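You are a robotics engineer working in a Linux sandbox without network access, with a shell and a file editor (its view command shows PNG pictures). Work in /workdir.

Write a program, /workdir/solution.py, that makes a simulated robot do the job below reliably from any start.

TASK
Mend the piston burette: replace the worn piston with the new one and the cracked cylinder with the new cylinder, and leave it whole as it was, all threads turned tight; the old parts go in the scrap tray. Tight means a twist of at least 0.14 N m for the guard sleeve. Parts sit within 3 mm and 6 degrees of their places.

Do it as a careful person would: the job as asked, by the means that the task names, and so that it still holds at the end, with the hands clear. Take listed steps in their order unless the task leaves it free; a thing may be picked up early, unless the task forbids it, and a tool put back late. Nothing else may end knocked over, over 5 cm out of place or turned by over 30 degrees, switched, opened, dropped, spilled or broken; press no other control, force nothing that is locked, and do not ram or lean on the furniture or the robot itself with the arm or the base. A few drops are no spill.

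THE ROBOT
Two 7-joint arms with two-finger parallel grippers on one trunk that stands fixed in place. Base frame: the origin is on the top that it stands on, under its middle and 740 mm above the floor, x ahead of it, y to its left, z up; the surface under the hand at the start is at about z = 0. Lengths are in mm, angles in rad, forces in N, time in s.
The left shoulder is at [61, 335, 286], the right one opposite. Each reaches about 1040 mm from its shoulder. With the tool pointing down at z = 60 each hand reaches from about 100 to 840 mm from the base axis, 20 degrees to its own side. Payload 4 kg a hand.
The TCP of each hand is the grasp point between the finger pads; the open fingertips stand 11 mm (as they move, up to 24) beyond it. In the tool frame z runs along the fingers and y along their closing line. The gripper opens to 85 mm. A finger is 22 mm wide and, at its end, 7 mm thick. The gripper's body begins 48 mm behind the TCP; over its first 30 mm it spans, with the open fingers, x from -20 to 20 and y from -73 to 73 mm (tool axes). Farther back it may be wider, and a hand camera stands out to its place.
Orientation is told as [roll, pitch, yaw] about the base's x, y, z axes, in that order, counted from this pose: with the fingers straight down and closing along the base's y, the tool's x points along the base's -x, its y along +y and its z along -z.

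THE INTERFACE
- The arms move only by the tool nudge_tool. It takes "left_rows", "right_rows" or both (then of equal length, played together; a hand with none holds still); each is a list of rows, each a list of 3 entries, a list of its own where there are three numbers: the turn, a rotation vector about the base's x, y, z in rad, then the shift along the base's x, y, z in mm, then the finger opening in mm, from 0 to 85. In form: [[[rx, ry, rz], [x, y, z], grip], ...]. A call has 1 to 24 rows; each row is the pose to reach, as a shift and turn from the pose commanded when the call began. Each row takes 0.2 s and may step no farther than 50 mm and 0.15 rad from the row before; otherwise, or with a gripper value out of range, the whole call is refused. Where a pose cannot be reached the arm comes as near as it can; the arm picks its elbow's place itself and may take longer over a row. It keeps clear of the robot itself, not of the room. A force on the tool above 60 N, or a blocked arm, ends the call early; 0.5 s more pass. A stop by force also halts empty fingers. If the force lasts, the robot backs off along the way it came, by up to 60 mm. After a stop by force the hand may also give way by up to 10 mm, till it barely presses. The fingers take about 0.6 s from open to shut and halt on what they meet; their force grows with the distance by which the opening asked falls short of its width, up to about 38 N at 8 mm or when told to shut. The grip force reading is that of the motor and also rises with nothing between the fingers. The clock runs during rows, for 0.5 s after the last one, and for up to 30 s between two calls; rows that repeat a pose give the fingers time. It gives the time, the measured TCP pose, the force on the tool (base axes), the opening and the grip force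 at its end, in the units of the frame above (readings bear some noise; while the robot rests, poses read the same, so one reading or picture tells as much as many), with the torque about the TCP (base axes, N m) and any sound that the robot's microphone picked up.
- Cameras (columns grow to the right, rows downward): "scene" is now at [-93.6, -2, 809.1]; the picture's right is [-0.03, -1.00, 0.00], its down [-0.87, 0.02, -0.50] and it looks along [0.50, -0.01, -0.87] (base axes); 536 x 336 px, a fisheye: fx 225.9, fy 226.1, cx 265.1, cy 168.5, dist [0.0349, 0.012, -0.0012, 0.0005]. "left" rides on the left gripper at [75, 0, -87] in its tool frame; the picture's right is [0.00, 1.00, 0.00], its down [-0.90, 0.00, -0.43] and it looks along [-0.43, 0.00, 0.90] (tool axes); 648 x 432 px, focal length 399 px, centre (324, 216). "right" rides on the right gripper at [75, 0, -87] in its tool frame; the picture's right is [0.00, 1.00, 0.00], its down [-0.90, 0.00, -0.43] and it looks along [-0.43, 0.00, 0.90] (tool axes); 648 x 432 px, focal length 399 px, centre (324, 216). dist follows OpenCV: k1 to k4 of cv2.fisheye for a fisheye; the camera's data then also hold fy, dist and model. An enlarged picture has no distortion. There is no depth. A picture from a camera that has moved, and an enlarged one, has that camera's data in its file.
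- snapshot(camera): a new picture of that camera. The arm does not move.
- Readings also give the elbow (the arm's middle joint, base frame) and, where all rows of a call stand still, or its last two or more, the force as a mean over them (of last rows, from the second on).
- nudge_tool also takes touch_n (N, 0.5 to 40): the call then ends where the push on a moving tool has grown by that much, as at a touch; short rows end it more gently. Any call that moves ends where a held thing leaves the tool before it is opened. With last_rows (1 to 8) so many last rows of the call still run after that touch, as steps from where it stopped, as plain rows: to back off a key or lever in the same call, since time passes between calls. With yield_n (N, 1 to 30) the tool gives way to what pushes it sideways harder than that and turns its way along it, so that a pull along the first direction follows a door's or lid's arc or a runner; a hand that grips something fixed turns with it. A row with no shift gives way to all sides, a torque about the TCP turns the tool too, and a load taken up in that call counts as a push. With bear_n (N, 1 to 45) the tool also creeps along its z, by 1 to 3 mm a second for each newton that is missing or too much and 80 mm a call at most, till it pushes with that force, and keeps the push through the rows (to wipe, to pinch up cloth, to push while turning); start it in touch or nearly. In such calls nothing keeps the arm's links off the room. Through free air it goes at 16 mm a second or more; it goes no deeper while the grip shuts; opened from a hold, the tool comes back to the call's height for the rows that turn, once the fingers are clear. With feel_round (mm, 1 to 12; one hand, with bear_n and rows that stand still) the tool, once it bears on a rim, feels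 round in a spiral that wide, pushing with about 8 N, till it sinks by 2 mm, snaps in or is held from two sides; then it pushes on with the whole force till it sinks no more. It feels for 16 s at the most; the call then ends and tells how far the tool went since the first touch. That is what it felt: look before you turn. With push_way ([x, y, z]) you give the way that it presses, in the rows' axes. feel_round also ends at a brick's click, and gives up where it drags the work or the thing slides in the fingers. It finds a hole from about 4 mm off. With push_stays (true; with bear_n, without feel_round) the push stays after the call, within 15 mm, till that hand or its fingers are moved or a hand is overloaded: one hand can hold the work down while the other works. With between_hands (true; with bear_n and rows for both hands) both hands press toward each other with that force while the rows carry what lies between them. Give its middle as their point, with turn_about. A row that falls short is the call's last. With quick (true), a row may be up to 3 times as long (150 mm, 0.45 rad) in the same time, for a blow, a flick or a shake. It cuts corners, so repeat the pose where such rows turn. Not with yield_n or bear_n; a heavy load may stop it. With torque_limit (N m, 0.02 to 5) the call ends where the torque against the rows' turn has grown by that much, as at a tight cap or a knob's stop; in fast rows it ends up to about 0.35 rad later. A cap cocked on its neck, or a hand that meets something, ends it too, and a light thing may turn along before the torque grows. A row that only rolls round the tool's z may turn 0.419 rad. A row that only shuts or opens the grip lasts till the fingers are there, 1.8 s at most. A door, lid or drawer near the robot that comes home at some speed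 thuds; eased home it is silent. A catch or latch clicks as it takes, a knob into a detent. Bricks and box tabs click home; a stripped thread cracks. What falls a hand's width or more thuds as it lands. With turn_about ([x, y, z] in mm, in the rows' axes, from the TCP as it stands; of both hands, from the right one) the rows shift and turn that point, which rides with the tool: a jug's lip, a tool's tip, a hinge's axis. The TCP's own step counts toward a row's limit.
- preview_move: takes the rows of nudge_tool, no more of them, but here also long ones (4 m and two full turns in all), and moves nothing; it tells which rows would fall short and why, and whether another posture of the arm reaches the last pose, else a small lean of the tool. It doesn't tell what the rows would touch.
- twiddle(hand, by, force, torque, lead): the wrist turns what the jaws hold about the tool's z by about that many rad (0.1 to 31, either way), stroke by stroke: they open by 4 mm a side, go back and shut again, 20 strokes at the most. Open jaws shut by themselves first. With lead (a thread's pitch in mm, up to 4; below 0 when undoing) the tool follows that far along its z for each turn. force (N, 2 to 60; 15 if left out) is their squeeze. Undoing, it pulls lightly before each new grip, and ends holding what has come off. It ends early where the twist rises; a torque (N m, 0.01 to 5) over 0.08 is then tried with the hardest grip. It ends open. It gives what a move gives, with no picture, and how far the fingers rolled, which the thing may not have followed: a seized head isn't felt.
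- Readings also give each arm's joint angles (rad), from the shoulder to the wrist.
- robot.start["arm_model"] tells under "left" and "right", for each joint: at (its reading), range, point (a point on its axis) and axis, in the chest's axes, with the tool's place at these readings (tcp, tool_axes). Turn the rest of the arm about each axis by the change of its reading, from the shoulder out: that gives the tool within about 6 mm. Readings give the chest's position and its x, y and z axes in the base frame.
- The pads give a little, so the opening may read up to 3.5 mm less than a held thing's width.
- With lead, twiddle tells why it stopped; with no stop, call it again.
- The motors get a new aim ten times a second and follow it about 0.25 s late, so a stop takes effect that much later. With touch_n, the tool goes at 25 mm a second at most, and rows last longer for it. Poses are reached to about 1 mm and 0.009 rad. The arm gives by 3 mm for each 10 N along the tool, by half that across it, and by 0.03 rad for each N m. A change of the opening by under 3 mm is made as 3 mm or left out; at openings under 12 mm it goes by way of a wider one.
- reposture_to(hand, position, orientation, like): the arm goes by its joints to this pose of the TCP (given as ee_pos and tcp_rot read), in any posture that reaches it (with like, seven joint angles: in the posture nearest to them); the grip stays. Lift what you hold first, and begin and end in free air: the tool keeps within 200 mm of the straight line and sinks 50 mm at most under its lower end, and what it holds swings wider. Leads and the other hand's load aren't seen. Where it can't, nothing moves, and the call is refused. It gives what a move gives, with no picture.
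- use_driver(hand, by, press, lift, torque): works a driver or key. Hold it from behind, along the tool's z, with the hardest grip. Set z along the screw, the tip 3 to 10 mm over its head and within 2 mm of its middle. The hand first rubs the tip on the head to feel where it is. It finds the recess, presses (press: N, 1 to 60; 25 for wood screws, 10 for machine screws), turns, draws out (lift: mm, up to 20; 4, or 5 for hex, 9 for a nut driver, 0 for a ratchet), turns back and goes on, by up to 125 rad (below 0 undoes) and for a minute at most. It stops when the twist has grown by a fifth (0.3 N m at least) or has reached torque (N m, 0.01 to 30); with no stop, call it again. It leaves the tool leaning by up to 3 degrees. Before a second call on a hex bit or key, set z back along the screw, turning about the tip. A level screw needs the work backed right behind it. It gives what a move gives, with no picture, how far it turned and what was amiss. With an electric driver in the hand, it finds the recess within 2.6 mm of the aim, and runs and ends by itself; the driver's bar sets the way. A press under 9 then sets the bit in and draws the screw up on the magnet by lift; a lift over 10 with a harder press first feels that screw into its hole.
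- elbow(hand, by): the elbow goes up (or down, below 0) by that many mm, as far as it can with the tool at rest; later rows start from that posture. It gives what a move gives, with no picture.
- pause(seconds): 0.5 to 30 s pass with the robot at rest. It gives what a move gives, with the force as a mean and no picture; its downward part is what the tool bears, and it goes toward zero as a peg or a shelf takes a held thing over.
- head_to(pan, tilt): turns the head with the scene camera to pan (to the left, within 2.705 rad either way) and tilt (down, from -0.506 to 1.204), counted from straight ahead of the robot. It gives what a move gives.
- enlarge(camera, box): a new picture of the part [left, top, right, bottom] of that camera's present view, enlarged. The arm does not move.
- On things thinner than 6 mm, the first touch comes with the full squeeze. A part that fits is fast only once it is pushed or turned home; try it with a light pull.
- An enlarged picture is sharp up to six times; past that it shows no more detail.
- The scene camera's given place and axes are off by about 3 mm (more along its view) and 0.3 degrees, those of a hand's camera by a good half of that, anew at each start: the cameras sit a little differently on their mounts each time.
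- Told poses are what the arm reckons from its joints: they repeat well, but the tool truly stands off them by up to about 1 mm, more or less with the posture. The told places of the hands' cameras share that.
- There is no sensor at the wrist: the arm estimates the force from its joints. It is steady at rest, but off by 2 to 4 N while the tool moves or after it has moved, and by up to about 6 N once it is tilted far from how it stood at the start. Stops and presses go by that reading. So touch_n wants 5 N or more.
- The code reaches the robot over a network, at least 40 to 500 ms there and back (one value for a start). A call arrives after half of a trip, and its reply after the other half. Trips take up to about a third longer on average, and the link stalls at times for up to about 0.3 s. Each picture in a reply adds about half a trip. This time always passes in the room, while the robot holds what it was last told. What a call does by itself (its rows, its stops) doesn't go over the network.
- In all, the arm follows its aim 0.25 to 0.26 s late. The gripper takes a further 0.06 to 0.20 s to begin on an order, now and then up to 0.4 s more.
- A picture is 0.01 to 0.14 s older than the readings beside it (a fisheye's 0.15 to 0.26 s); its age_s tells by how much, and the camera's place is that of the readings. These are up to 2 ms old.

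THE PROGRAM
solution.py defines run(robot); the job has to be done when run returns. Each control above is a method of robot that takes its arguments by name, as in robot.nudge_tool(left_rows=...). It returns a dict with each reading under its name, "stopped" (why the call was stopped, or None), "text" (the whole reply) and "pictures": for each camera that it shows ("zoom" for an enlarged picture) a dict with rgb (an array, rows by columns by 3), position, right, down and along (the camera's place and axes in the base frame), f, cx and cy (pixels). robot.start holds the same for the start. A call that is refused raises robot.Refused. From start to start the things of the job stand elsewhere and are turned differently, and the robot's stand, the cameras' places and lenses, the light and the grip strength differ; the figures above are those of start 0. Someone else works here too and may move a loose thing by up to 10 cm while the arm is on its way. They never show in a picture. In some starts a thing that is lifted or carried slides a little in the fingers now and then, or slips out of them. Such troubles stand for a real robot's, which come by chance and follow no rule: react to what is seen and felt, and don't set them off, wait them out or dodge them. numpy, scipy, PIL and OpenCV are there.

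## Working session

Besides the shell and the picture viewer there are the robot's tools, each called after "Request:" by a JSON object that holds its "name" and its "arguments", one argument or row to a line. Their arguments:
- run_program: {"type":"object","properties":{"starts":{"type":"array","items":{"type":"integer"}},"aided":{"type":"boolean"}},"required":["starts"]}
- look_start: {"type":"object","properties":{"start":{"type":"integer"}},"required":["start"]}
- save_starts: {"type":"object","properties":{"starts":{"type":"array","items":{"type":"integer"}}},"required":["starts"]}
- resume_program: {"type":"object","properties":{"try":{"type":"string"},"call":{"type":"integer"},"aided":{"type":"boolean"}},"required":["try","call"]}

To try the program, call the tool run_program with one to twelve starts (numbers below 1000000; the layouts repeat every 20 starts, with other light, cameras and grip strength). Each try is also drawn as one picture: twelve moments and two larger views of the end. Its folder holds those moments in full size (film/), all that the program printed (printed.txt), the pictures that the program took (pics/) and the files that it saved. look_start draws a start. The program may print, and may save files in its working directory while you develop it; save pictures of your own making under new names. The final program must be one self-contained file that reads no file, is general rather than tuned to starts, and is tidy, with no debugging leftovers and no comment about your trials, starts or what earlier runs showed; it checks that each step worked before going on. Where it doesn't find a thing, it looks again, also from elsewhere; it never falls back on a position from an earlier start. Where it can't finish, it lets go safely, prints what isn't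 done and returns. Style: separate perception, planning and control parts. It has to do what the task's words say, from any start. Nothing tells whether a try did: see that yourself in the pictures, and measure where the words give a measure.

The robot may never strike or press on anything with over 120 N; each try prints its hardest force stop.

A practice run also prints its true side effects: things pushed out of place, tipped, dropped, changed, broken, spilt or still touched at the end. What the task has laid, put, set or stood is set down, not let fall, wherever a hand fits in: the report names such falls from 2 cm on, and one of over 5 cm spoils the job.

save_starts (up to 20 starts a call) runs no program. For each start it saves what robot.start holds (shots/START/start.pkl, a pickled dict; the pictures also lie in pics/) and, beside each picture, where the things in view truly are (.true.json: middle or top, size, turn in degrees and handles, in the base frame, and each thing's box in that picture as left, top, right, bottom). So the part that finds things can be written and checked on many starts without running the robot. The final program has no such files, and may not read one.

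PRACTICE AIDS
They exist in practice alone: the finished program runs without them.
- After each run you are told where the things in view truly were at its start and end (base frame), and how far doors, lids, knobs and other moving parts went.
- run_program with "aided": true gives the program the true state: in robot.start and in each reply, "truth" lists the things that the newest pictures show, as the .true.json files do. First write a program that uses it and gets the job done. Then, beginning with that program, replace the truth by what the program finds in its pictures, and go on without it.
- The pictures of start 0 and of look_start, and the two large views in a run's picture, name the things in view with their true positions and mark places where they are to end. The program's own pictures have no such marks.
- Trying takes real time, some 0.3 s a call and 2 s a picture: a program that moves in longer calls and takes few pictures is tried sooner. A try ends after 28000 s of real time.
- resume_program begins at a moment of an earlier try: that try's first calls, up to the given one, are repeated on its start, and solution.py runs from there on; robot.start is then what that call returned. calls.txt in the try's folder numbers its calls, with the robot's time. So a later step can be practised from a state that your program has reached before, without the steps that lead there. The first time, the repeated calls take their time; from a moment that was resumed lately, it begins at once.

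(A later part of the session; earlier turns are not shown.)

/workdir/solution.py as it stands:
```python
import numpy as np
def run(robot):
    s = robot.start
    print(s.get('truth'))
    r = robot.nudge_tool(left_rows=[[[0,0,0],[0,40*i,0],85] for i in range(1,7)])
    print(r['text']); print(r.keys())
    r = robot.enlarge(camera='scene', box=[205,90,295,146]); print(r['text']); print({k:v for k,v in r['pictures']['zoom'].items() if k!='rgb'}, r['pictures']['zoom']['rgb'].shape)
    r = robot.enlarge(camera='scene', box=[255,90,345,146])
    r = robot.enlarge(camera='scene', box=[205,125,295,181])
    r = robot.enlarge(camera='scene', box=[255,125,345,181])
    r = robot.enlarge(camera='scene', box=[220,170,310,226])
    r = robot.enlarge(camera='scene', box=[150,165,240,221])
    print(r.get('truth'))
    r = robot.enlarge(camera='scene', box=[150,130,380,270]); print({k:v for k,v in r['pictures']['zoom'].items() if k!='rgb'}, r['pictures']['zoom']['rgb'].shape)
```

Request:
{"name": "run_program", "arguments": {
  "starts": [0],
  "aided": true
}}

```text
start 0: the program ran to its end; ended at 4 s after 8 calls; force stops 0; side effects: none; picture: runs/002_start0/film.png
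truly, at the start (base frame, mm): new cylinder middle [246.0, 267.0, 35.0], turned 38.0 degrees; guard sleeve middle [208.0, 0.0, 92.0], turned -90.0 degrees; scrap top [218.0, -250.0, 4.0], turned -90.0 degrees; burette leaflet middle [455.0, -45.0, 133.0], turned -90.0 degrees; scrap tray middle [218.0, -250.0, 14.0], turned -90.0 degrees
truly, at the end (base frame, mm): new piston middle [307.0, -88.0, 13.0], turned -18.0 degrees; new cylinder middle [246.0, 267.0, 35.0], turned 38.0 degrees; valve head middle [208.0, 0.0, 125.0], turned -90.0 degrees; guard sleeve middle [208.0, 0.0, 92.0], turned -90.0 degrees; scrap top [218.0, -250.0, 4.0], turned -90.0 degrees; burette leaflet middle [455.0, -45.0, 133.0], turned -90.0 degrees; scrap tray middle [218.0, -250.0, 14.0], turned -90.0 degrees
8.0, -250.0, 14.0], 'size': [150.0, 120.0, 28.0], 'yaw': -90.0, 'tilt': 0, 'foot_top_z': [0.0, 28.0]}]
clock: 2.5
left_ee_pos: [450.5, 330.3, 297.3]
left_tcp_rot: [0.0, -0.001, -0.002]
left_force: [0.9, 0.1, 0.8]
left_moment: [0.07, 0.15, 0.05]
left_gripper_width: 85.1
left_grip_force: 0.1
left_joint angles: [-0.351, 0.244, -0.44, 1.637, 0.108, 1.285, 3.033]
left_elbow: [151.1, 370.0, 694.8]
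right_ee_pos: [481.9, -251.3, 314.8]
right_tcp_rot: [0.0, 0.0, 0.0]
right_force: [0.0, 0.2, -0.2]
right_moment: [-0.07, 0.03, 0.02]
right_gripper_width: 85.1
right_grip_force: 0.1
right_joint angles: [-0.567, 0.595, -1.302, 1.457, 0.571, 1.517, 2.424]
right_elbow: [248.9, -461.9, 638.0]
left joints allow a turn about the tool's z of: [0.0, -6.283]
chest position: [-0.0, 0.1, 285.9]
chest axes: [[1.0, 0.0, 0.0], [0.0, 1.0, 0.0], [0.0, 0.0, 1.0]]
head pan, tilt: [-0.03, 1.051]
dict_keys(['stopped', 'text', 'clock', 'left_ee_pos', 'left_tcp_rot', 'left_force', 'left_moment', 'left_gripper_width', 'left_grip_force', 'left_joint angles', 'left_elbow', 'right_ee_pos', 'right_tcp_rot', 'right_force', 'right_moment', 'right_gripper_width', 'right_grip_force', 'right_joint angles', 'right_elbow', "left joints allow a turn about the tool's z of", 'chest position', 'chest axes', 'head pan, tilt', 'truth', 'pictures'])
5.65 times; it has an f, cx and cy of its own
{'position': array([-93.6,  -1.9, 809.1]), 'right': array([-0.0289, -0.9996,  0.    ]), 'down': array([-0.867 ,  0.0251, -0.4976]), 'along': array([ 0.4974, -0.0144, -0.8674]), 'f': 1275.5, 'cx': 359.7, 'cy': 566.6, 'age_s': 0.192} (536, 536, 3)
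[{'name': 'new cylinder', 'centre': [246.0, 267.0, 35.0], 'size': [26.0, 26.0, 70.0], 'yaw': 38.0, 'tilt': 0, 'foot_top_z': [0.0, 70.0]}, {'name': 'guard sleeve', 'centre': [208.0, 0.0, 92.0], 'size': [50.0, 50.0, 89.0], 'yaw': -90.0, 'tilt': 0, 'foot_top_z': [47.0, 136.0]}, {'name': 'scrap', 'top': [218.0, -250.0, 4.0], 'size': [144.0, 114.0], 'yaw': -90.0}, {'name': 'burette leaflet', 'centre': [455.0, -45.0, 133.0], 'size': [420.0, 193.0, 265.0], 'yaw': -90.0, 'tilt': 0, 'foot_top_z': [0.0, 265.0]}, {'name': 'scrap tray', 'centre': [218.0, -250.0, 14.0], 'size': [150.0, 120.0, 28.0], 'yaw': -90.0, 'tilt': 0, 'foot_top_z': [0.0, 28.0]}]
{'position': array([-93.6,  -1.9, 809.1]), 'right': array([-0.0289, -0.9996,  0.    ]), 'down': array([-0.867 ,  0.0251, -0.4976]), 'along': array([ 0.4974, -0.0144, -0.8674]), 'f': 453.8, 'cx': 268.2, 'cy': 191.9, 'age_s': 0.175} (536, 536, 3)
```

```bash
cd /workdir; ls runs/002_start0 runs/002_start0/*; cat runs/002_start0/calls.txt; python3 -c "
import numpy as np, cv2, glob
f=sorted(glob.glob('runs/002_start0/pics/*zoom*.png'))
ims=[cv2.imread(x) for x in f]
cv2.imwrite('pics/m1.png',np.vstack([np.hstack([ims[0],ims[1],ims[4]]),np.hstack([ims[2],ims[3],ims[5]])]))
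"
```

```text
runs/002_start0/calls.txt
runs/002_start0/film.png
runs/002_start0/printed.txt
runs/002_start0/solution.py

runs/002_start0:
calls.txt
film
film.png
pics
printed.txt
solution.py

runs/002_start0/film:
00_0s.png
01_0s.png
02_0s.png
03_0s.png
04_0s.png
05_0s.png
06_4s.png
07_4s.png
08_4s.png
09_4s.png
10_4s.png
11_4s.png

runs/002_start0/pics:
000_left.json
000_left.png
000_right.json
000_right.png
000_scene.json
000_scene.png
002_zoom.json
002_zoom.png
003_zoom.json
003_zoom.png
004_zoom.json
004_zoom.png
005_zoom.json
005_zoom.png
006_zoom.json
006_zoom.png
007_zoom.json
007_zoom.png
008_zoom.json
008_zoom.png
1 2.5 s nudge_tool
2 2.7 s enlarge
3 2.9 s enlarge
4 3.0 s enlarge
5 3.2 s enlarge
6 3.4 s enlarge
7 3.6 s enlarge
8 3.8 s enlarge
```

View /workdir/pics/m1.png

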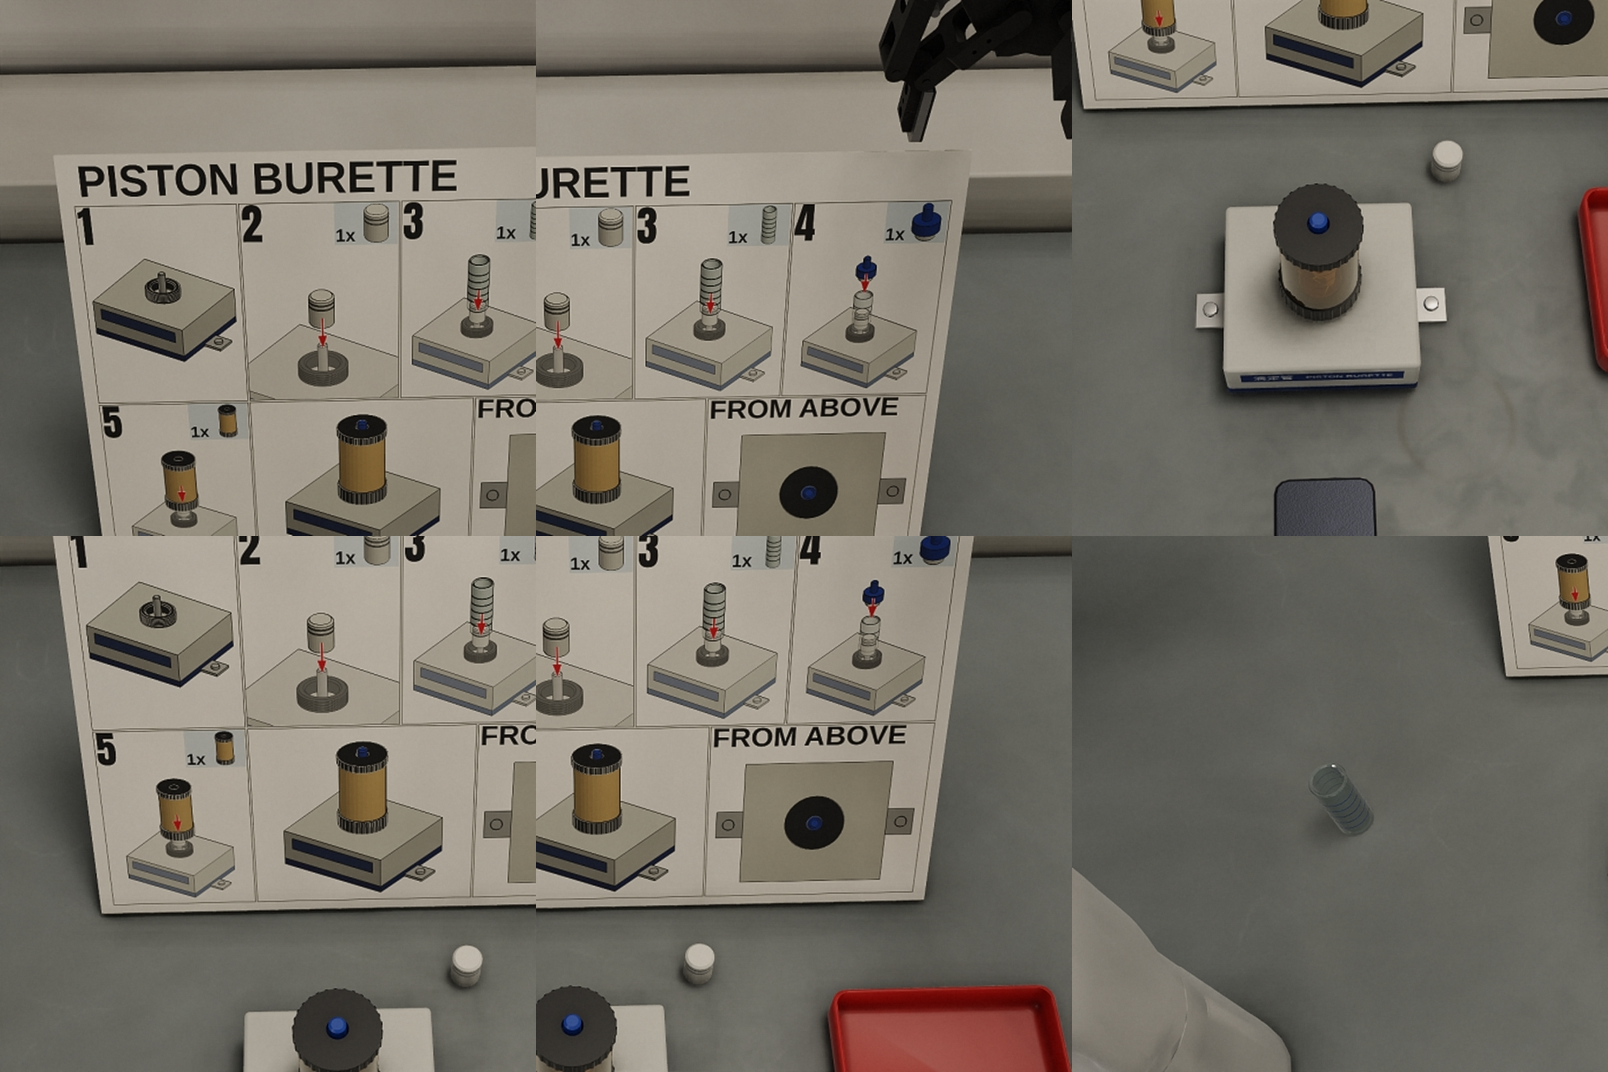

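```bash
mkdir -p /workdir/dev; cd /workdir; cat > dev/lib0.py <<'EOF'
import numpy as np, cv2
from scipy.spatial.transform import Rotation as Rot
R0 = np.diag([-1.0, 1.0, -1.0])
def rot(rpy): return Rot.from_euler('xyz', rpy).as_matrix() @ R0
def rpy(R): return Rot.from_matrix(R @ R0.T).as_euler('xyz')
def down(yaw): return rot([0,0,yaw])
class Arm:
    def __init__(s, robot, side, st):
        s.robot=robot; s.side=side; s.st=st; s.grip=min(85,st['r'][side+'_gripper_width'])
    @property
    def r(s): return s.st['r']
    @property
    def p(s): return np.array(s.r[s.side+'_ee_pos'],float)
    @property
    def R(s): return rot(s.r[s.side+'_tcp_rot'])
    def show(s, tag=''):
        r=s.r; k=s.side
        extra=[l for l in r['text'].split('\n') if not l.startswith(('left_','right_','chest','head pan','clock'))]
        print(tag, 't',r['clock'], r[k+'_ee_pos'], r[k+'_tcp_rot'], 'F',r[k+'_force'],'M',r[k+'_moment'],'w',r[k+'_gripper_width'],'gf',r[k+'_grip_force'],'j7',r[k+'_joint angles'][6], r['stopped'], extra)
    def rows(s, rows, tag='', **kw):
        s.st['r']=s.robot.nudge_tool(**{s.side+'_rows':rows}, **kw); s.show(tag); return s.r
    def rel(s, d=(0,0,0), rv=(0,0,0), grip=None, step=45, rstep=0.14, tag='', hold=0, **kw):
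        if grip is not None: s.grip=grip
        d=np.array(d,float); rv=np.array(rv,float)
        n=int(max(1,np.ceil(np.linalg.norm(d)/step),np.ceil(np.linalg.norm(rv)/rstep)))
        if n+hold>24:
            k=int(np.ceil(n/(24-hold)))
            for i in range(k): s.rel(d/k,rv/k,None,step,rstep,tag,hold,**kw)
            return s.r
        rows=[[(rv*i/n).tolist(),(d*i/n).tolist(),float(s.grip)] for i in range(1,n+1)]
        rows+= [rows[-1]]*hold
        return s.rows(rows,tag,**kw)
    def goto(s, p, R=None, **kw):
        rv=np.zeros(3) if R is None else Rot.from_matrix(R@s.R.T).as_rotvec()
        return s.rel(np.array(p,float)-s.p, rv, **kw)
    def call(s, name, tag='', **kw):
        s.st['r']=getattr(s.robot,name)(**kw); s.show(tag or name); return s.r
def arms(robot):
    st={'r':robot.start}
    return Arm(robot,'left',st), Arm(robot,'right',st)
EOF
cat > dev/t1.py <<'EOF'
def run(robot):
    L,R=arms(robot)
    L.goto([330,150,320],down(-0.8))
    L.goto([208,0,300],down(-1.57)); print(L.r['text'])
    robot.snapshot(camera='left')
    L.goto([208,0,170])
    robot.snapshot(camera='left')
    robot.enlarge(camera='left',box=[216,108,432,324])
    # side view of burette
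    L.goto([208,120,200])
    L.goto([208,130,110],Rot.from_rotvec([-0.9,0,0]).as_matrix()@down(-1.57)); print(L.r['text'])
    robot.snapshot(camera='left')
    robot.enlarge(camera='left',box=[200,108,448,356])
    L.goto([208,130,200],down(-1.57))
    L.goto([246,267,200],down(-1.57))
    L.goto([246,267,100],down(-1.57))
    robot.snapshot(camera='left')
    robot.enlarge(camera='left',box=[216,108,432,324])
    L.goto([246,267,250],down(-1.57))
    robot.snapshot(camera='scene')
EOF
cat dev/lib0.py dev/t1.py > solution.py
```

```text
(no output)
```

Request:
{"name": "run_program", "arguments": {
  "starts": [0],
  "aided": true
}}

```text
start 0: the program ran to its end; ended at 17 s after 17 calls; force stops 0; side effects: none; picture: runs/003_start0/film.png
truly, at the start (base frame, mm): new cylinder middle [246.0, 267.0, 35.0], turned 38.0 degrees; guard sleeve middle [208.0, 0.0, 92.0], turned -90.0 degrees; scrap top [218.0, -250.0, 4.0], turned -90.0 degrees; burette leaflet middle [455.0, -45.0, 133.0], turned -90.0 degrees; scrap tray middle [218.0, -250.0, 14.0], turned -90.0 degrees
truly, at the end (base frame, mm): new cylinder middle [246.0, 267.0, 35.0], turned 38.0 degrees; guard sleeve middle [208.0, 0.0, 92.0], turned -90.0 degrees; scrap top [218.0, -250.0, 4.0], turned -90.0 degrees; burette leaflet middle [455.0, -45.0, 133.0], turned -90.0 degrees; scrap tray middle [218.0, -250.0, 14.0], turned -90.0 degrees
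]
chest axes: [[1.0, 0.0, 0.0], [0.0, 1.0, 0.0], [0.0, 0.0, 1.0]]
head pan, tilt: [-0.03, 1.051]
 t 5.7 [208.5, 0.9, 169.7] [-0.001, 0.004, -1.573] F [1.0, 0.2, 1.4] M [0.07, 0.15, 0.01] w 85.1 gf 0.1 j7 2.67 None ["left joints allow a turn about the tool's z of: [0.873, -6.283]"]
 t 7.3 [208.0, 119.5, 200.3] [0.001, -0.004, -1.573] F [0.9, -1.4, 1.3] M [0.47, 0.04, 0.08] w 85.1 gf 0.1 j7 2.77 None ["left joints allow a turn about the tool's z of: [1.047, -6.283]"]
 t 8.7 [208.5, 124.0, 160.7] [-0.003, -0.393, -1.571] F [1.9, 0.2, 1.3] M [0.21, 0.38, 0.07] w 85.1 gf 0.1 j7 2.646 None ['left hand out of reach, approached as far as the arm can: row 4 (row 4: joint 4 at its end (1 is at the shoulder); short by 12.0 mm and 0.122 rad)', "left joints allow a turn about the tool's z of: [0.698, -6.283]"]
clock: 8.7
left_ee_pos: [208.5, 124.0, 160.7]
left_tcp_rot: [-0.003, -0.393, -1.571]
left_force: [1.9, 0.2, 1.3]
left_moment: [0.21, 0.38, 0.07]
left_gripper_width: 85.1
left_grip_force: 0.1
left_joint angles: [-0.559, 0.892, -1.923, 2.527, 1.091, 0.846, 2.646]
left_elbow: [327.0, 513.0, 554.9]
left hand out of reach, approached as far as the arm can: row 4 (row 4: joint 4 at its end (1 is at the shoulder); short by 12.0 mm and 0.122 rad)
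right_ee_pos: [481.8, -251.4, 314.8]
right_tcp_rot: [0.0, 0.0, 0.0]
right_force: [-0.1, 0.2, 0.0]
right_moment: [-0.05, 0.01, -0.01]
right_gripper_width: 85.1
right_grip_force: 0.0
right_joint angles: [-0.567, 0.595, -1.304, 1.457, 0.571, 1.517, 2.424]
right_elbow: [249.0, -462.0, 638.3]
left joints allow a turn about the tool's z of: [0.698, -6.283]
chest position: [-0.0, 0.1, 285.9]
chest axes: [[1.0, 0.0001, 0.0], [-0.0001, 1.0, 0.0], [0.0, 0.0, 1.0]]
head pan, tilt: [-0.03, 1.051]
 t 10.3 [207.2, 130.3, 199.9] [0.004, 0.004, -1.569] F [0.2, 0.0, 0.6] M [0.06, 0.07, 0.05] w 85.1 gf 0.1 j7 2.772 None ["left joints allow a turn about the tool's z of: [1.047, -6.283]"]
 t 11.7 [245.5, 267.0, 200.3] [-0.002, -0.003, -1.569] F [-0.8, -0.6, 0.9] M [0.12, -0.14, 0.06] w 85.1 gf 0.0 j7 2.85 None ["left joints allow a turn about the tool's z of: [0.698, -6.283]"]
 t 14.6 [248.0, 266.2, 100.9] [-0.005, 0.004, -1.564] F [0.4, -1.7, 0.5] M [0.32, 0.12, 0.09] w 85.1 gf 0.0 j7 3.061 None ["left joints allow a turn about the tool's z of: [0.0, -6.283]"]
 t 16.7 [244.9, 267.7, 249.2] [0.005, -0.004, -1.579] F [1.2, -0.7, 0.3] M [0.04, 0.22, 0.32] w 85.1 gf 0.0 j7 3.042 None ["left joints allow a turn about the tool's z of: [0.524, -6.283]"]
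```

```bash
cd /workdir; cat > dev/mont.py <<'EOF'
import sys, cv2, numpy as np, os
def mont(files, out, cols=3, h=None, labels=None):
    ims=[cv2.imread(f) if isinstance(f,str) else f for f in files]
    if h: ims=[cv2.resize(i,(int(i.shape[1]*h/i.shape[0]),h),interpolation=cv2.INTER_AREA if h<i.shape[0] else cv2.INTER_CUBIC) for i in ims]
    for k,(i,f) in enumerate(zip(ims,files)):
        l=labels[k] if labels else (os.path.basename(f)[:-4] if isinstance(f,str) else str(k))
        cv2.putText(i,l,(5,18),0,0.6,(0,255,255),2)
    rows=[ims[k:k+cols] for k in range(0,len(ims),cols)]
    W=max(sum(i.shape[1] for i in r) for r in rows); H=sum(max(i.shape[0] for i in r) for r in rows)
    o=np.zeros((H,W,3),np.uint8); y=0
    for r in rows:
        x=0
        for i in r: o[y:y+i.shape[0],x:x+i.shape[1]]=i; x+=i.shape[1]
        y+=max(i.shape[0] for i in r)
    cv2.imwrite(out,o)
if __name__=='__main__':
    mont(sys.argv[3:],'/workdir/pics/m.png',int(sys.argv[1]),int(sys.argv[2]) or None)
EOF
ls runs/003_start0/pics/*.png; python3 dev/mont.py 3 0 $(ls runs/003_start0/pics/*.png | tail -n +5 | head -6)
```

```text
runs/003_start0/pics/000_left.png
runs/003_start0/pics/000_right.png
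runs/003_start0/pics/000_scene.png
runs/003_start0/pics/003_left.png
runs/003_start0/pics/006_left.png
runs/003_start0/pics/007_zoom.png
runs/003_start0/pics/010_left.png
runs/003_start0/pics/011_zoom.png
runs/003_start0/pics/016_left.png
runs/003_start0/pics/017_zoom.png
runs/003_start0/pics/019_scene.png
```

View /workdir/pics/m.png

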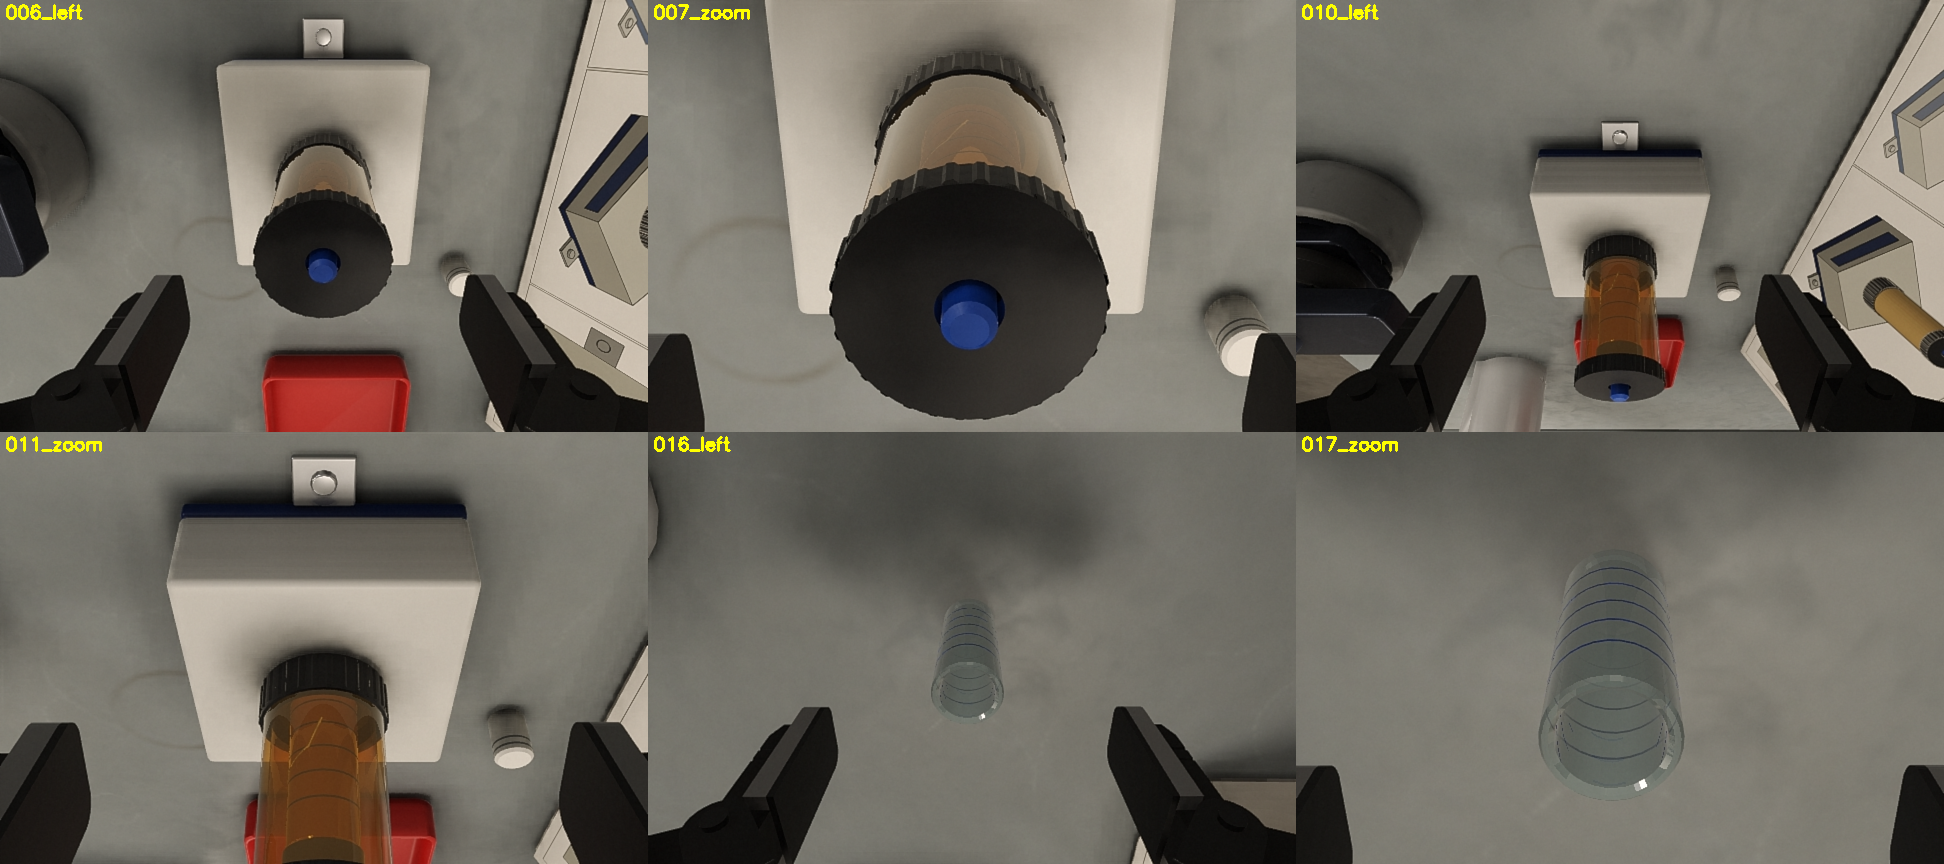

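```bash
cd /workdir; cat > dev/t1.py <<'EOF'
def tr(r):
    for t in r.get('truth',[]):
        if t['name'] not in('scrap','burette leaflet','scrap tray'): print('    ',{k:v for k,v in t.items() if k!='box'})
def run(robot):
    L,R=arms(robot)
    L.goto([208,0,300],down(0))
    L.goto([208,0,170],down(0))
    L.goto([208,0,128],down(0),step=15)
    L.goto([208,0,128],down(0))
    L.rel(grip=40,hold=2)
    tr(robot.snapshot(camera='left'))
    L.call('twiddle',hand='left',by=-6.28,lead=-2.0,force=30)
    tr(robot.snapshot(camera='left'))
    L.call('twiddle',hand='left',by=-25,lead=-2.0,force=30)
    tr(robot.snapshot(camera='left'))
EOF
cat dev/lib0.py dev/t1.py > solution.py
```

```text
(no output)
```

Request:
{"name": "run_program", "arguments": {
  "starts": [0],
  "aided": true
}}

```text
start 0: the program ran to its end; ended at 97 s after 10 calls; force stops 0; side effects: none; picture: runs/004_start0/film.png
truly, at the start (base frame, mm): new cylinder middle [246.0, 267.0, 35.0], turned 38.0 degrees; guard sleeve middle [208.0, 0.0, 92.0], turned -90.0 degrees; scrap top [218.0, -250.0, 4.0], turned -90.0 degrees; burette leaflet middle [455.0, -45.0, 133.0], turned -90.0 degrees; scrap tray middle [218.0, -250.0, 14.0], turned -90.0 degrees
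truly, at the end (base frame, mm): new cylinder middle [246.0, 267.0, 35.0], turned 38.0 degrees; valve head middle [208.0, 0.0, 125.0], turned -90.0 degrees; guard sleeve middle [208.0, 0.0, 98.0], turned -129.0 degrees; scrap top [218.0, -250.0, 4.0], turned -90.0 degrees; burette leaflet middle [455.0, -45.0, 133.0], turned -90.0 degrees; scrap tray middle [218.0, -250.0, 14.0], turned -90.0 degrees
t 3.0 [207.9, -0.1, 169.5] [-0.002, 0.005, 0.0] F [1.1, -0.6, 1.5] M [0.19, 0.19, 0.04] w 85.1 gf 0.0 j7 1.696 None ["left joints allow a turn about the tool's z of: [2.443, -5.934]"]
 t 4.2 [208.6, -0.1, 128.0] [-0.002, 0.004, 0.0] F [0.0, -0.8, 0.5] M [0.27, 0.02, 0.04] w 85.1 gf 0.1 j7 1.628 None ["left joints allow a turn about the tool's z of: [2.269, -5.934]"]
 t 5.1 [208.5, -0.1, 128.5] [0.005, -0.006, 0.0] F [-0.2, -0.1, 0.3] M [0.14, -0.05, 0.08] w 85.1 gf 0.0 j7 1.613 None ["left joints allow a turn about the tool's z of: [2.269, -5.934]"]
 t 6.7 [208.5, -0.3, 128.5] [0.005, -0.006, 0.0] F [-0.1, -1.0, 1.0] M [0.15, 0.02, 0.06] w 49.5 gf 32.5 j7 1.613 None ["left joints allow a turn about the tool's z of: [2.269, -5.934]"]
     {'name': 'new piston', 'centre': [307.0, -88.0, 13.0], 'size': [20.0, 20.0, 26.0], 'yaw': -18.0, 'tilt': 0, 'foot_top_z': [0.0, 26.0]}
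     {'name': 'new cylinder', 'centre': [246.0, 267.0, 35.0], 'size': [26.0, 26.0, 70.0], 'yaw': 38.0, 'tilt': 0, 'foot_top_z': [0.0, 70.0]}
     {'name': 'valve head', 'centre': [208.0, 0.0, 125.0], 'size': [28.0, 28.0, 36.0], 'yaw': -90.0, 'tilt': 0, 'foot_top_z': [107.0, 143.0]}
     {'name': 'guard sleeve', 'centre': [208.0, 0.0, 92.0], 'size': [50.0, 50.0, 89.0], 'yaw': -90.0, 'tilt': 0, 'foot_top_z': [47.0, 136.0]}
twiddle t 34.7 [207.7, -0.1, 130.4] [-0.007, 0.004, -3.14] F [0.1, -1.2, 1.1] M [0.35, -0.05, 0.22] w 73.3 gf 0.0 j7 -1.082 None ['fingers rolled: -6.283', 'strokes: 3']
     {'name': 'new cylinder', 'centre': [246.0, 267.0, 35.0], 'size': [26.0, 26.0, 70.0], 'yaw': 38.0, 'tilt': 0, 'foot_top_z': [0.0, 70.0]}
     {'name': 'valve head', 'centre': [208.0, 0.0, 125.0], 'size': [28.0, 28.0, 36.0], 'yaw': -90.0, 'tilt': 0, 'foot_top_z': [107.0, 143.0]}
     {'name': 'guard sleeve', 'centre': [208.0, 0.0, 94.0], 'size': [50.0, 50.0, 89.0], 'yaw': -90.0, 'tilt': 0, 'foot_top_z': [49.0, 138.0]}
twiddle t 96.8 [207.9, -0.2, 134.9] [-0.019, 0.009, -0.693] F [0.0, 0.1, 1.6] M [0.07, -0.03, 0.04] w 73.3 gf 0.0 j7 -3.063 None ['fingers rolled: -11.868', 'strokes: 5']
     {'name': 'new cylinder', 'centre': [246.0, 267.0, 35.0], 'size': [26.0, 26.0, 70.0], 'yaw': 38.0, 'tilt': 0, 'foot_top_z': [0.0, 70.0]}
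     {'name': 'valve head', 'centre': [208.0, 0.0, 125.0], 'size': [28.0, 28.0, 36.0], 'yaw': -90.0, 'tilt': 0, 'foot_top_z': [107.0, 143.0]}
     {'name': 'guard sleeve', 'centre': [208.0, 0.0, 98.0], 'size': [50.0, 50.0, 89.0], 'yaw': -129.0, 'tilt': 0, 'foot_top_z': [53.0, 142.0]}
```

```bash
cd /workdir; d=$(ls -d runs/* | tail -1); cat $d/printed.txt $d/calls.txt
```

```text
 t 1.8 [207.3, -0.1, 299.9] [0.0, -0.005, -0.002] F [0.8, 0.2, 1.2] M [0.05, 0.16, 0.08] w 85.1 gf 0.1 j7 1.843 None ["left joints allow a turn about the tool's z of: [2.269, -5.061]"]
 t 3.0 [207.9, -0.1, 169.5] [-0.002, 0.005, 0.0] F [1.1, -0.6, 1.5] M [0.19, 0.19, 0.04] w 85.1 gf 0.0 j7 1.696 None ["left joints allow a turn about the tool's z of: [2.443, -5.934]"]
 t 4.2 [208.6, -0.1, 128.0] [-0.002, 0.004, 0.0] F [0.0, -0.8, 0.5] M [0.27, 0.02, 0.04] w 85.1 gf 0.1 j7 1.628 None ["left joints allow a turn about the tool's z of: [2.269, -5.934]"]
 t 5.1 [208.5, -0.1, 128.5] [0.005, -0.006, 0.0] F [-0.2, -0.1, 0.3] M [0.14, -0.05, 0.08] w 85.1 gf 0.0 j7 1.613 None ["left joints allow a turn about the tool's z of: [2.269, -5.934]"]
 t 6.7 [208.5, -0.3, 128.5] [0.005, -0.006, 0.0] F [-0.1, -1.0, 1.0] M [0.15, 0.02, 0.06] w 49.5 gf 32.5 j7 1.613 None ["left joints allow a turn about the tool's z of: [2.269, -5.934]"]
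     {'name': 'new piston', 'centre': [307.0, -88.0, 13.0], 'size': [20.0, 20.0, 26.0], 'yaw': -18.0, 'tilt': 0, 'foot_top_z': [0.0, 26.0]}
     {'name': 'new cylinder', 'centre': [246.0, 267.0, 35.0], 'size': [26.0, 26.0, 70.0], 'yaw': 38.0, 'tilt': 0, 'foot_top_z': [0.0, 70.0]}
     {'name': 'valve head', 'centre': [208.0, 0.0, 125.0], 'size': [28.0, 28.0, 36.0], 'yaw': -90.0, 'tilt': 0, 'foot_top_z': [107.0, 143.0]}
     {'name': 'guard sleeve', 'centre': [208.0, 0.0, 92.0], 'size': [50.0, 50.0, 89.0], 'yaw': -90.0, 'tilt': 0, 'foot_top_z': [47.0, 136.0]}
twiddle t 34.7 [207.7, -0.1, 130.4] [-0.007, 0.004, -3.14] F [0.1, -1.2, 1.1] M [0.35, -0.05, 0.22] w 73.3 gf 0.0 j7 -1.082 None ['fingers rolled: -6.283', 'strokes: 3']
     {'name': 'new cylinder', 'centre': [246.0, 267.0, 35.0], 'size': [26.0, 26.0, 70.0], 'yaw': 38.0, 'tilt': 0, 'foot_top_z': [0.0, 70.0]}
     {'name': 'valve head', 'centre': [208.0, 0.0, 125.0], 'size': [28.0, 28.0, 36.0], 'yaw': -90.0, 'tilt': 0, 'foot_top_z': [107.0, 143.0]}
     {'name': 'guard sleeve', 'centre': [208.0, 0.0, 94.0], 'size': [50.0, 50.0, 89.0], 'yaw': -90.0, 'tilt': 0, 'foot_top_z': [49.0, 138.0]}
twiddle t 96.8 [207.9, -0.2, 134.9] [-0.019, 0.009, -0.693] F [0.0, 0.1, 1.6] M [0.07, -0.03, 0.04] w 73.3 gf 0.0 j7 -3.063 None ['fingers rolled: -11.868', 'strokes: 5']
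     {'name': 'new cylinder', 'centre': [246.0, 267.0, 35.0], 'size': [26.0, 26.0, 70.0], 'yaw': 38.0, 'tilt': 0, 'foot_top_z': [0.0, 70.0]}
     {'name': 'valve head', 'centre': [208.0, 0.0, 125.0], 'size': [28.0, 28.0, 36.0], 'yaw': -90.0, 'tilt': 0, 'foot_top_z': [107.0, 143.0]}
     {'name': 'guard sleeve', 'centre': [208.0, 0.0, 98.0], 'size': [50.0, 50.0, 89.0], 'yaw': -129.0, 'tilt': 0, 'foot_top_z': [53.0, 142.0]}
1 1.8 s nudge_tool
2 3.0 s nudge_tool
3 4.2 s nudge_tool
4 5.1 s nudge_tool
5 6.7 s nudge_tool
6 6.8 s snapshot
7 34.7 s twiddle
8 34.8 s snapshot
9 96.8 s twiddle
10 96.9 s snapshot
```

```bash
cd /workdir; cat >> dev/lib0.py <<'EOF'
def tr(r):
    for t in r.get('truth',[]):
        if t['name'] not in('scrap','burette leaflet','scrap tray'): print('    ',t['name'],t['centre'],t['size'],t['yaw'],t['tilt'],t['foot_top_z'])
EOF
cat > dev/t1.py <<'EOF'
def run(robot):
    L,R=arms(robot)
    L.call('twiddle',hand='left',by=-25,lead=-2.0,force=30)
    tr(robot.snapshot(camera='left'))
EOF
cat dev/lib0.py dev/t1.py > solution.py
```

```text
(no output)
```

Request:
{"name": "resume_program", "arguments": {
  "try": "runs/004_start0",
  "call": 10,
  "aided": true
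}}

```text
start 0: the program ran to its end; ended at 147 s after 2 calls; force stops 0; side effects: none; picture: runs/005_start0/film.png
truly, at the start (base frame, mm): new cylinder middle [246.0, 267.0, 35.0], turned 38.0 degrees; guard sleeve middle [208.0, 0.0, 92.0], turned -90.0 degrees; scrap top [218.0, -250.0, 4.0], turned -90.0 degrees; burette leaflet middle [455.0, -45.0, 133.0], turned -90.0 degrees; scrap tray middle [218.0, -250.0, 14.0], turned -90.0 degrees
truly, at the end (base frame, mm): new cylinder middle [246.0, 267.0, 35.0], turned 38.0 degrees; valve head middle [208.0, 0.0, 125.0], turned -91.0 degrees; guard sleeve middle [208.0, 0.0, 98.0], turned 50.0 degrees; scrap top [218.0, -250.0, 4.0], turned -90.0 degrees; burette leaflet middle [455.0, -45.0, 133.0], turned -90.0 degrees; scrap tray middle [218.0, -250.0, 14.0], turned -90.0 degrees
twiddle t 146.4 [208.7, -0.6, 138.3] [0.012, -0.013, 2.759] F [0.2, -0.6, 0.8] M [0.21, 0.05, 0.12] w 72.9 gf 0.0 j7 -0.667 it turns too hard, or the strokes slip, at about 1.16 N m ['fingers rolled: -3.438', 'strokes: 5', 'stopped: it turns too hard, or the strokes slip, at about 1.16 N m']
     new cylinder [246.0, 267.0, 35.0] [26.0, 26.0, 70.0] 38.0 0 [0.0, 70.0]
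     valve head [208.0, 0.0, 125.0] [28.0, 28.0, 36.0] -91.0 0 [107.0, 143.0]
     guard sleeve [208.0, 0.0, 98.0] [50.0, 50.0, 89.0] 50.0 0 [53.0, 142.0]
```

```bash
cd /workdir; ls runs/005_start0/pics runs/005_start0/film; cat runs/005_start0/calls.txt
```

```text
runs/005_start0/film:
00_0s.png
01_0s.png
02_5s.png
03_5s.png
04_35s.png
05_35s.png
06_97s.png
07_97s.png
08_146s.png
09_146s.png
10_147s.png
11_147s.png

runs/005_start0/pics:
014_left.json
014_left.png
017_left.json
017_left.png
1 1.8 s nudge_tool
2 3.0 s nudge_tool
3 4.2 s nudge_tool
4 5.1 s nudge_tool
5 6.7 s nudge_tool
6 6.8 s snapshot
7 34.7 s twiddle
8 34.8 s snapshot
9 96.8 s twiddle
10 96.9 s snapshot
11 146.4 s twiddle
12 146.6 s snapshot
```

View /workdir/runs/005_start0/film.png

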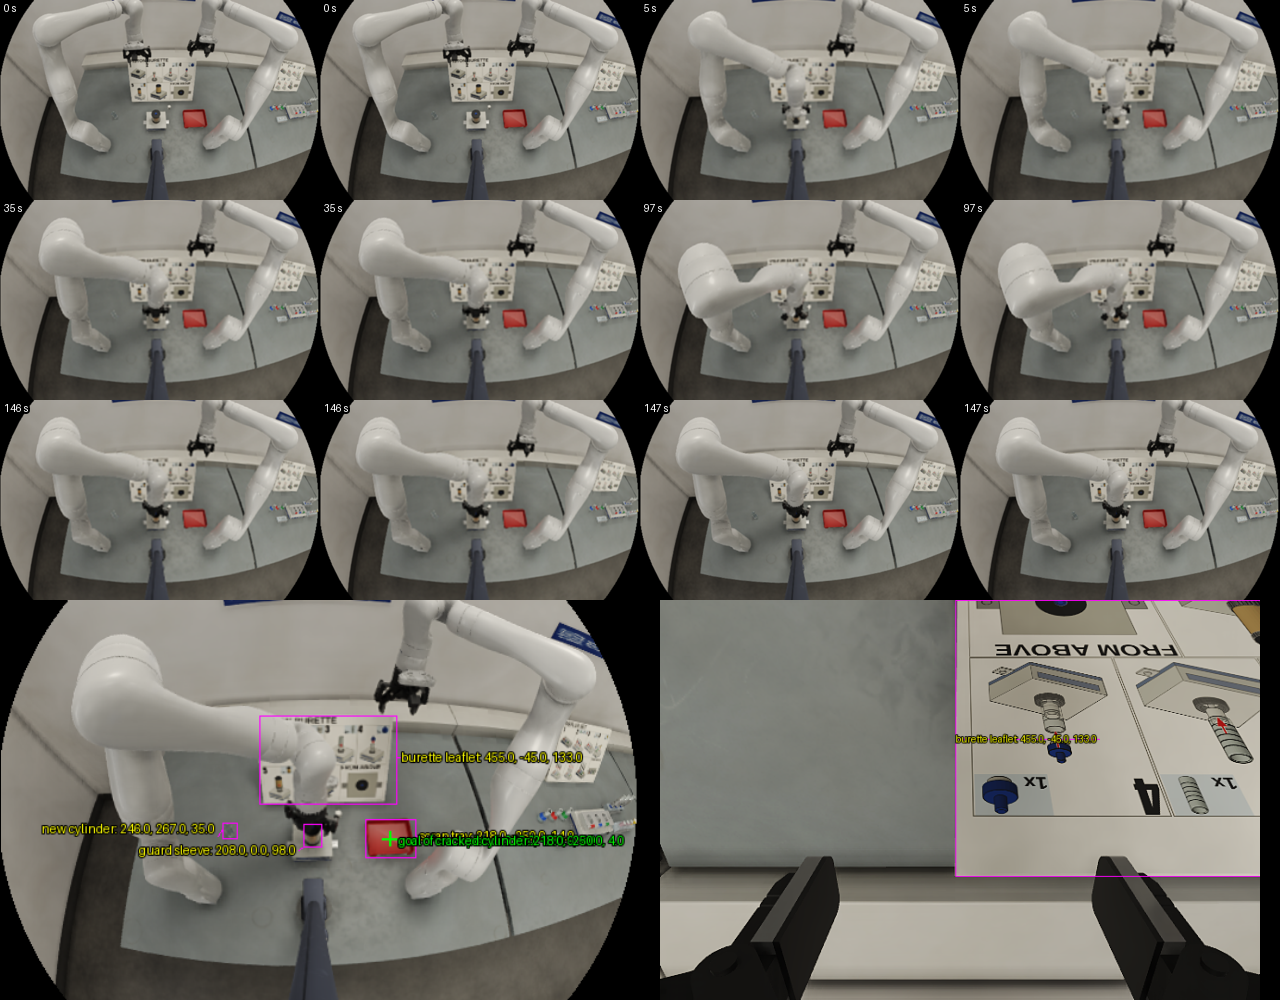

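```bash
cd /workdir; cat > dev/t1.py <<'EOF'
def run(robot):
    L,R=arms(robot)
    L.goto([208,0,134],down(2.759))
    L.rel(grip=40,hold=2)
    tr(robot.snapshot(camera='left'))
    L.rel([0,0,4],step=1,touch_n=15)
    tr(robot.snapshot(camera='left'))
    L.rel([0,0,15],step=2,touch_n=15)
    tr(robot.snapshot(camera='left'))
    L.rel([0,0,90],step=5,touch_n=15)
    tr(robot.snapshot(camera='left'))
EOF
cat dev/lib0.py dev/t1.py > solution.py
```

```text
(no output)
```

Request:
{"name": "resume_program", "arguments": {
  "try": "runs/005_start0",
  "call": 12,
  "aided": true
}}

```text
start 0: the program ran to its end; ended at 158 s after 9 calls; force stops 0; side effects: pb sleeve is still touched; picture: runs/006_start0/film.png
truly, at the start (base frame, mm): new cylinder middle [246.0, 267.0, 35.0], turned 38.0 degrees; guard sleeve middle [208.0, 0.0, 92.0], turned -90.0 degrees; scrap top [218.0, -250.0, 4.0], turned -90.0 degrees; burette leaflet middle [455.0, -45.0, 133.0], turned -90.0 degrees; scrap tray middle [218.0, -250.0, 14.0], turned -90.0 degrees
truly, at the end (base frame, mm): new cylinder middle [246.0, 267.0, 35.0], turned 38.0 degrees; valve head middle [208.0, 0.0, 125.0], turned -91.0 degrees; guard sleeve middle [208.0, 0.0, 206.0], turned 50.0 degrees; cracked cylinder middle [208.0, 0.0, 80.0], turned -90.0 degrees; scrap top [218.0, -250.0, 4.0], turned -90.0 degrees; burette leaflet middle [455.0, -45.0, 133.0], turned -90.0 degrees; scrap tray middle [218.0, -250.0, 14.0], turned -90.0 degrees
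 t 147.4 [207.2, 0.3, 134.0] [0.0, -0.002, 2.754] F [-0.6, -0.7, 0.9] M [0.15, -0.05, 0.17] w 72.9 gf 0.0 j7 -0.691 None ["left joints allow a turn about the tool's z of: [5.061, -3.142]"]
 t 149.6 [207.2, -0.0, 134.4] [0.0, -0.002, 2.754] F [-0.4, -0.9, 1.2] M [0.13, -0.04, 0.21] w 49.2 gf 37.3 j7 -0.691 None ["left joints allow a turn about the tool's z of: [5.061, -3.142]"]
     new cylinder [246.0, 267.0, 35.0] [26.0, 26.0, 70.0] 38.0 0 [0.0, 70.0]
     valve head [208.0, 0.0, 125.0] [28.0, 28.0, 36.0] -91.0 0 [107.0, 143.0]
     guard sleeve [208.0, 0.0, 98.0] [50.0, 50.0, 89.0] 50.0 0 [53.0, 142.0]
 t 151.2 [208.2, 0.1, 137.9] [0.0, -0.002, 2.754] F [0.7, -1.0, 0.6] M [0.27, 0.15, 0.22] w 49.2 gf 37.8 j7 -0.691 None ["left joints allow a turn about the tool's z of: [5.061, -3.142]"]
     new cylinder [246.0, 267.0, 35.0] [26.0, 26.0, 70.0] 38.0 0 [0.0, 70.0]
     valve head [208.0, 0.0, 125.0] [28.0, 28.0, 36.0] -91.0 0 [107.0, 143.0]
     guard sleeve [208.0, 0.0, 101.0] [50.0, 50.0, 89.0] 50.0 0 [56.0, 146.0]
 t 153.6 [207.4, 0.1, 153.5] [0.0, -0.002, 2.754] F [-0.1, -0.9, 0.1] M [0.14, 0.01, 0.15] w 49.2 gf 37.9 j7 -0.7 None ["left joints allow a turn about the tool's z of: [5.236, -3.142]"]
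     new cylinder [246.0, 267.0, 35.0] [26.0, 26.0, 70.0] 38.0 0 [0.0, 70.0]
     guard sleeve [208.0, 0.0, 117.0] [50.0, 50.0, 89.0] 50.0 0 [72.0, 161.0]
 t 158.0 [207.3, 0.0, 243.1] [0.0, -0.002, 2.754] F [-0.2, -0.4, 0.5] M [0.13, 0.11, 0.09] w 49.2 gf 37.7 j7 -0.73 None ["left joints allow a turn about the tool's z of: [4.014, -2.443]"]
     new cylinder [246.0, 267.0, 35.0] [26.0, 26.0, 70.0] 38.0 0 [0.0, 70.0]
     valve head [208.0, 0.0, 125.0] [28.0, 28.0, 36.0] -91.0 0 [107.0, 143.0]
     guard sleeve [208.0, 0.0, 206.0] [50.0, 50.0, 89.0] 50.0 0 [162.0, 251.0]
     cracked cylinder [208.0, 0.0, 80.0] [26.0, 26.0, 70.0] -90.0 0 [45.0, 115.0]
```

```bash
cd /workdir; d=$(ls -d runs/* | tail -1); cat $d/printed.txt; python3 dev/mont.py 3 0 $d/pics/*.png
```

```text
 t 147.4 [207.2, 0.3, 134.0] [0.0, -0.002, 2.754] F [-0.6, -0.7, 0.9] M [0.15, -0.05, 0.17] w 72.9 gf 0.0 j7 -0.691 None ["left joints allow a turn about the tool's z of: [5.061, -3.142]"]
 t 149.6 [207.2, -0.0, 134.4] [0.0, -0.002, 2.754] F [-0.4, -0.9, 1.2] M [0.13, -0.04, 0.21] w 49.2 gf 37.3 j7 -0.691 None ["left joints allow a turn about the tool's z of: [5.061, -3.142]"]
     new cylinder [246.0, 267.0, 35.0] [26.0, 26.0, 70.0] 38.0 0 [0.0, 70.0]
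     valve head [208.0, 0.0, 125.0] [28.0, 28.0, 36.0] -91.0 0 [107.0, 143.0]
     guard sleeve [208.0, 0.0, 98.0] [50.0, 50.0, 89.0] 50.0 0 [53.0, 142.0]
 t 151.2 [208.2, 0.1, 137.9] [0.0, -0.002, 2.754] F [0.7, -1.0, 0.6] M [0.27, 0.15, 0.22] w 49.2 gf 37.8 j7 -0.691 None ["left joints allow a turn about the tool's z of: [5.061, -3.142]"]
     new cylinder [246.0, 267.0, 35.0] [26.0, 26.0, 70.0] 38.0 0 [0.0, 70.0]
     valve head [208.0, 0.0, 125.0] [28.0, 28.0, 36.0] -91.0 0 [107.0, 143.0]
     guard sleeve [208.0, 0.0, 101.0] [50.0, 50.0, 89.0] 50.0 0 [56.0, 146.0]
 t 153.6 [207.4, 0.1, 153.5] [0.0, -0.002, 2.754] F [-0.1, -0.9, 0.1] M [0.14, 0.01, 0.15] w 49.2 gf 37.9 j7 -0.7 None ["left joints allow a turn about the tool's z of: [5.236, -3.142]"]
     new cylinder [246.0, 267.0, 35.0] [26.0, 26.0, 70.0] 38.0 0 [0.0, 70.0]
     guard sleeve [208.0, 0.0, 117.0] [50.0, 50.0, 89.0] 50.0 0 [72.0, 161.0]
 t 158.0 [207.3, 0.0, 243.1] [0.0, -0.002, 2.754] F [-0.2, -0.4, 0.5] M [0.13, 0.11, 0.09] w 49.2 gf 37.7 j7 -0.73 None ["left joints allow a turn about the tool's z of: [4.014, -2.443]"]
     new cylinder [246.0, 267.0, 35.0] [26.0, 26.0, 70.0] 38.0 0 [0.0, 70.0]
     valve head [208.0, 0.0, 125.0] [28.0, 28.0, 36.0] -91.0 0 [107.0, 143.0]
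     guard sleeve [208.0, 0.0, 206.0] [50.0, 50.0, 89.0] 50.0 0 [162.0, 251.0]
     cracked cylinder [208.0, 0.0, 80.0] [26.0, 26.0, 70.0] -90.0 0 [45.0, 115.0]
```

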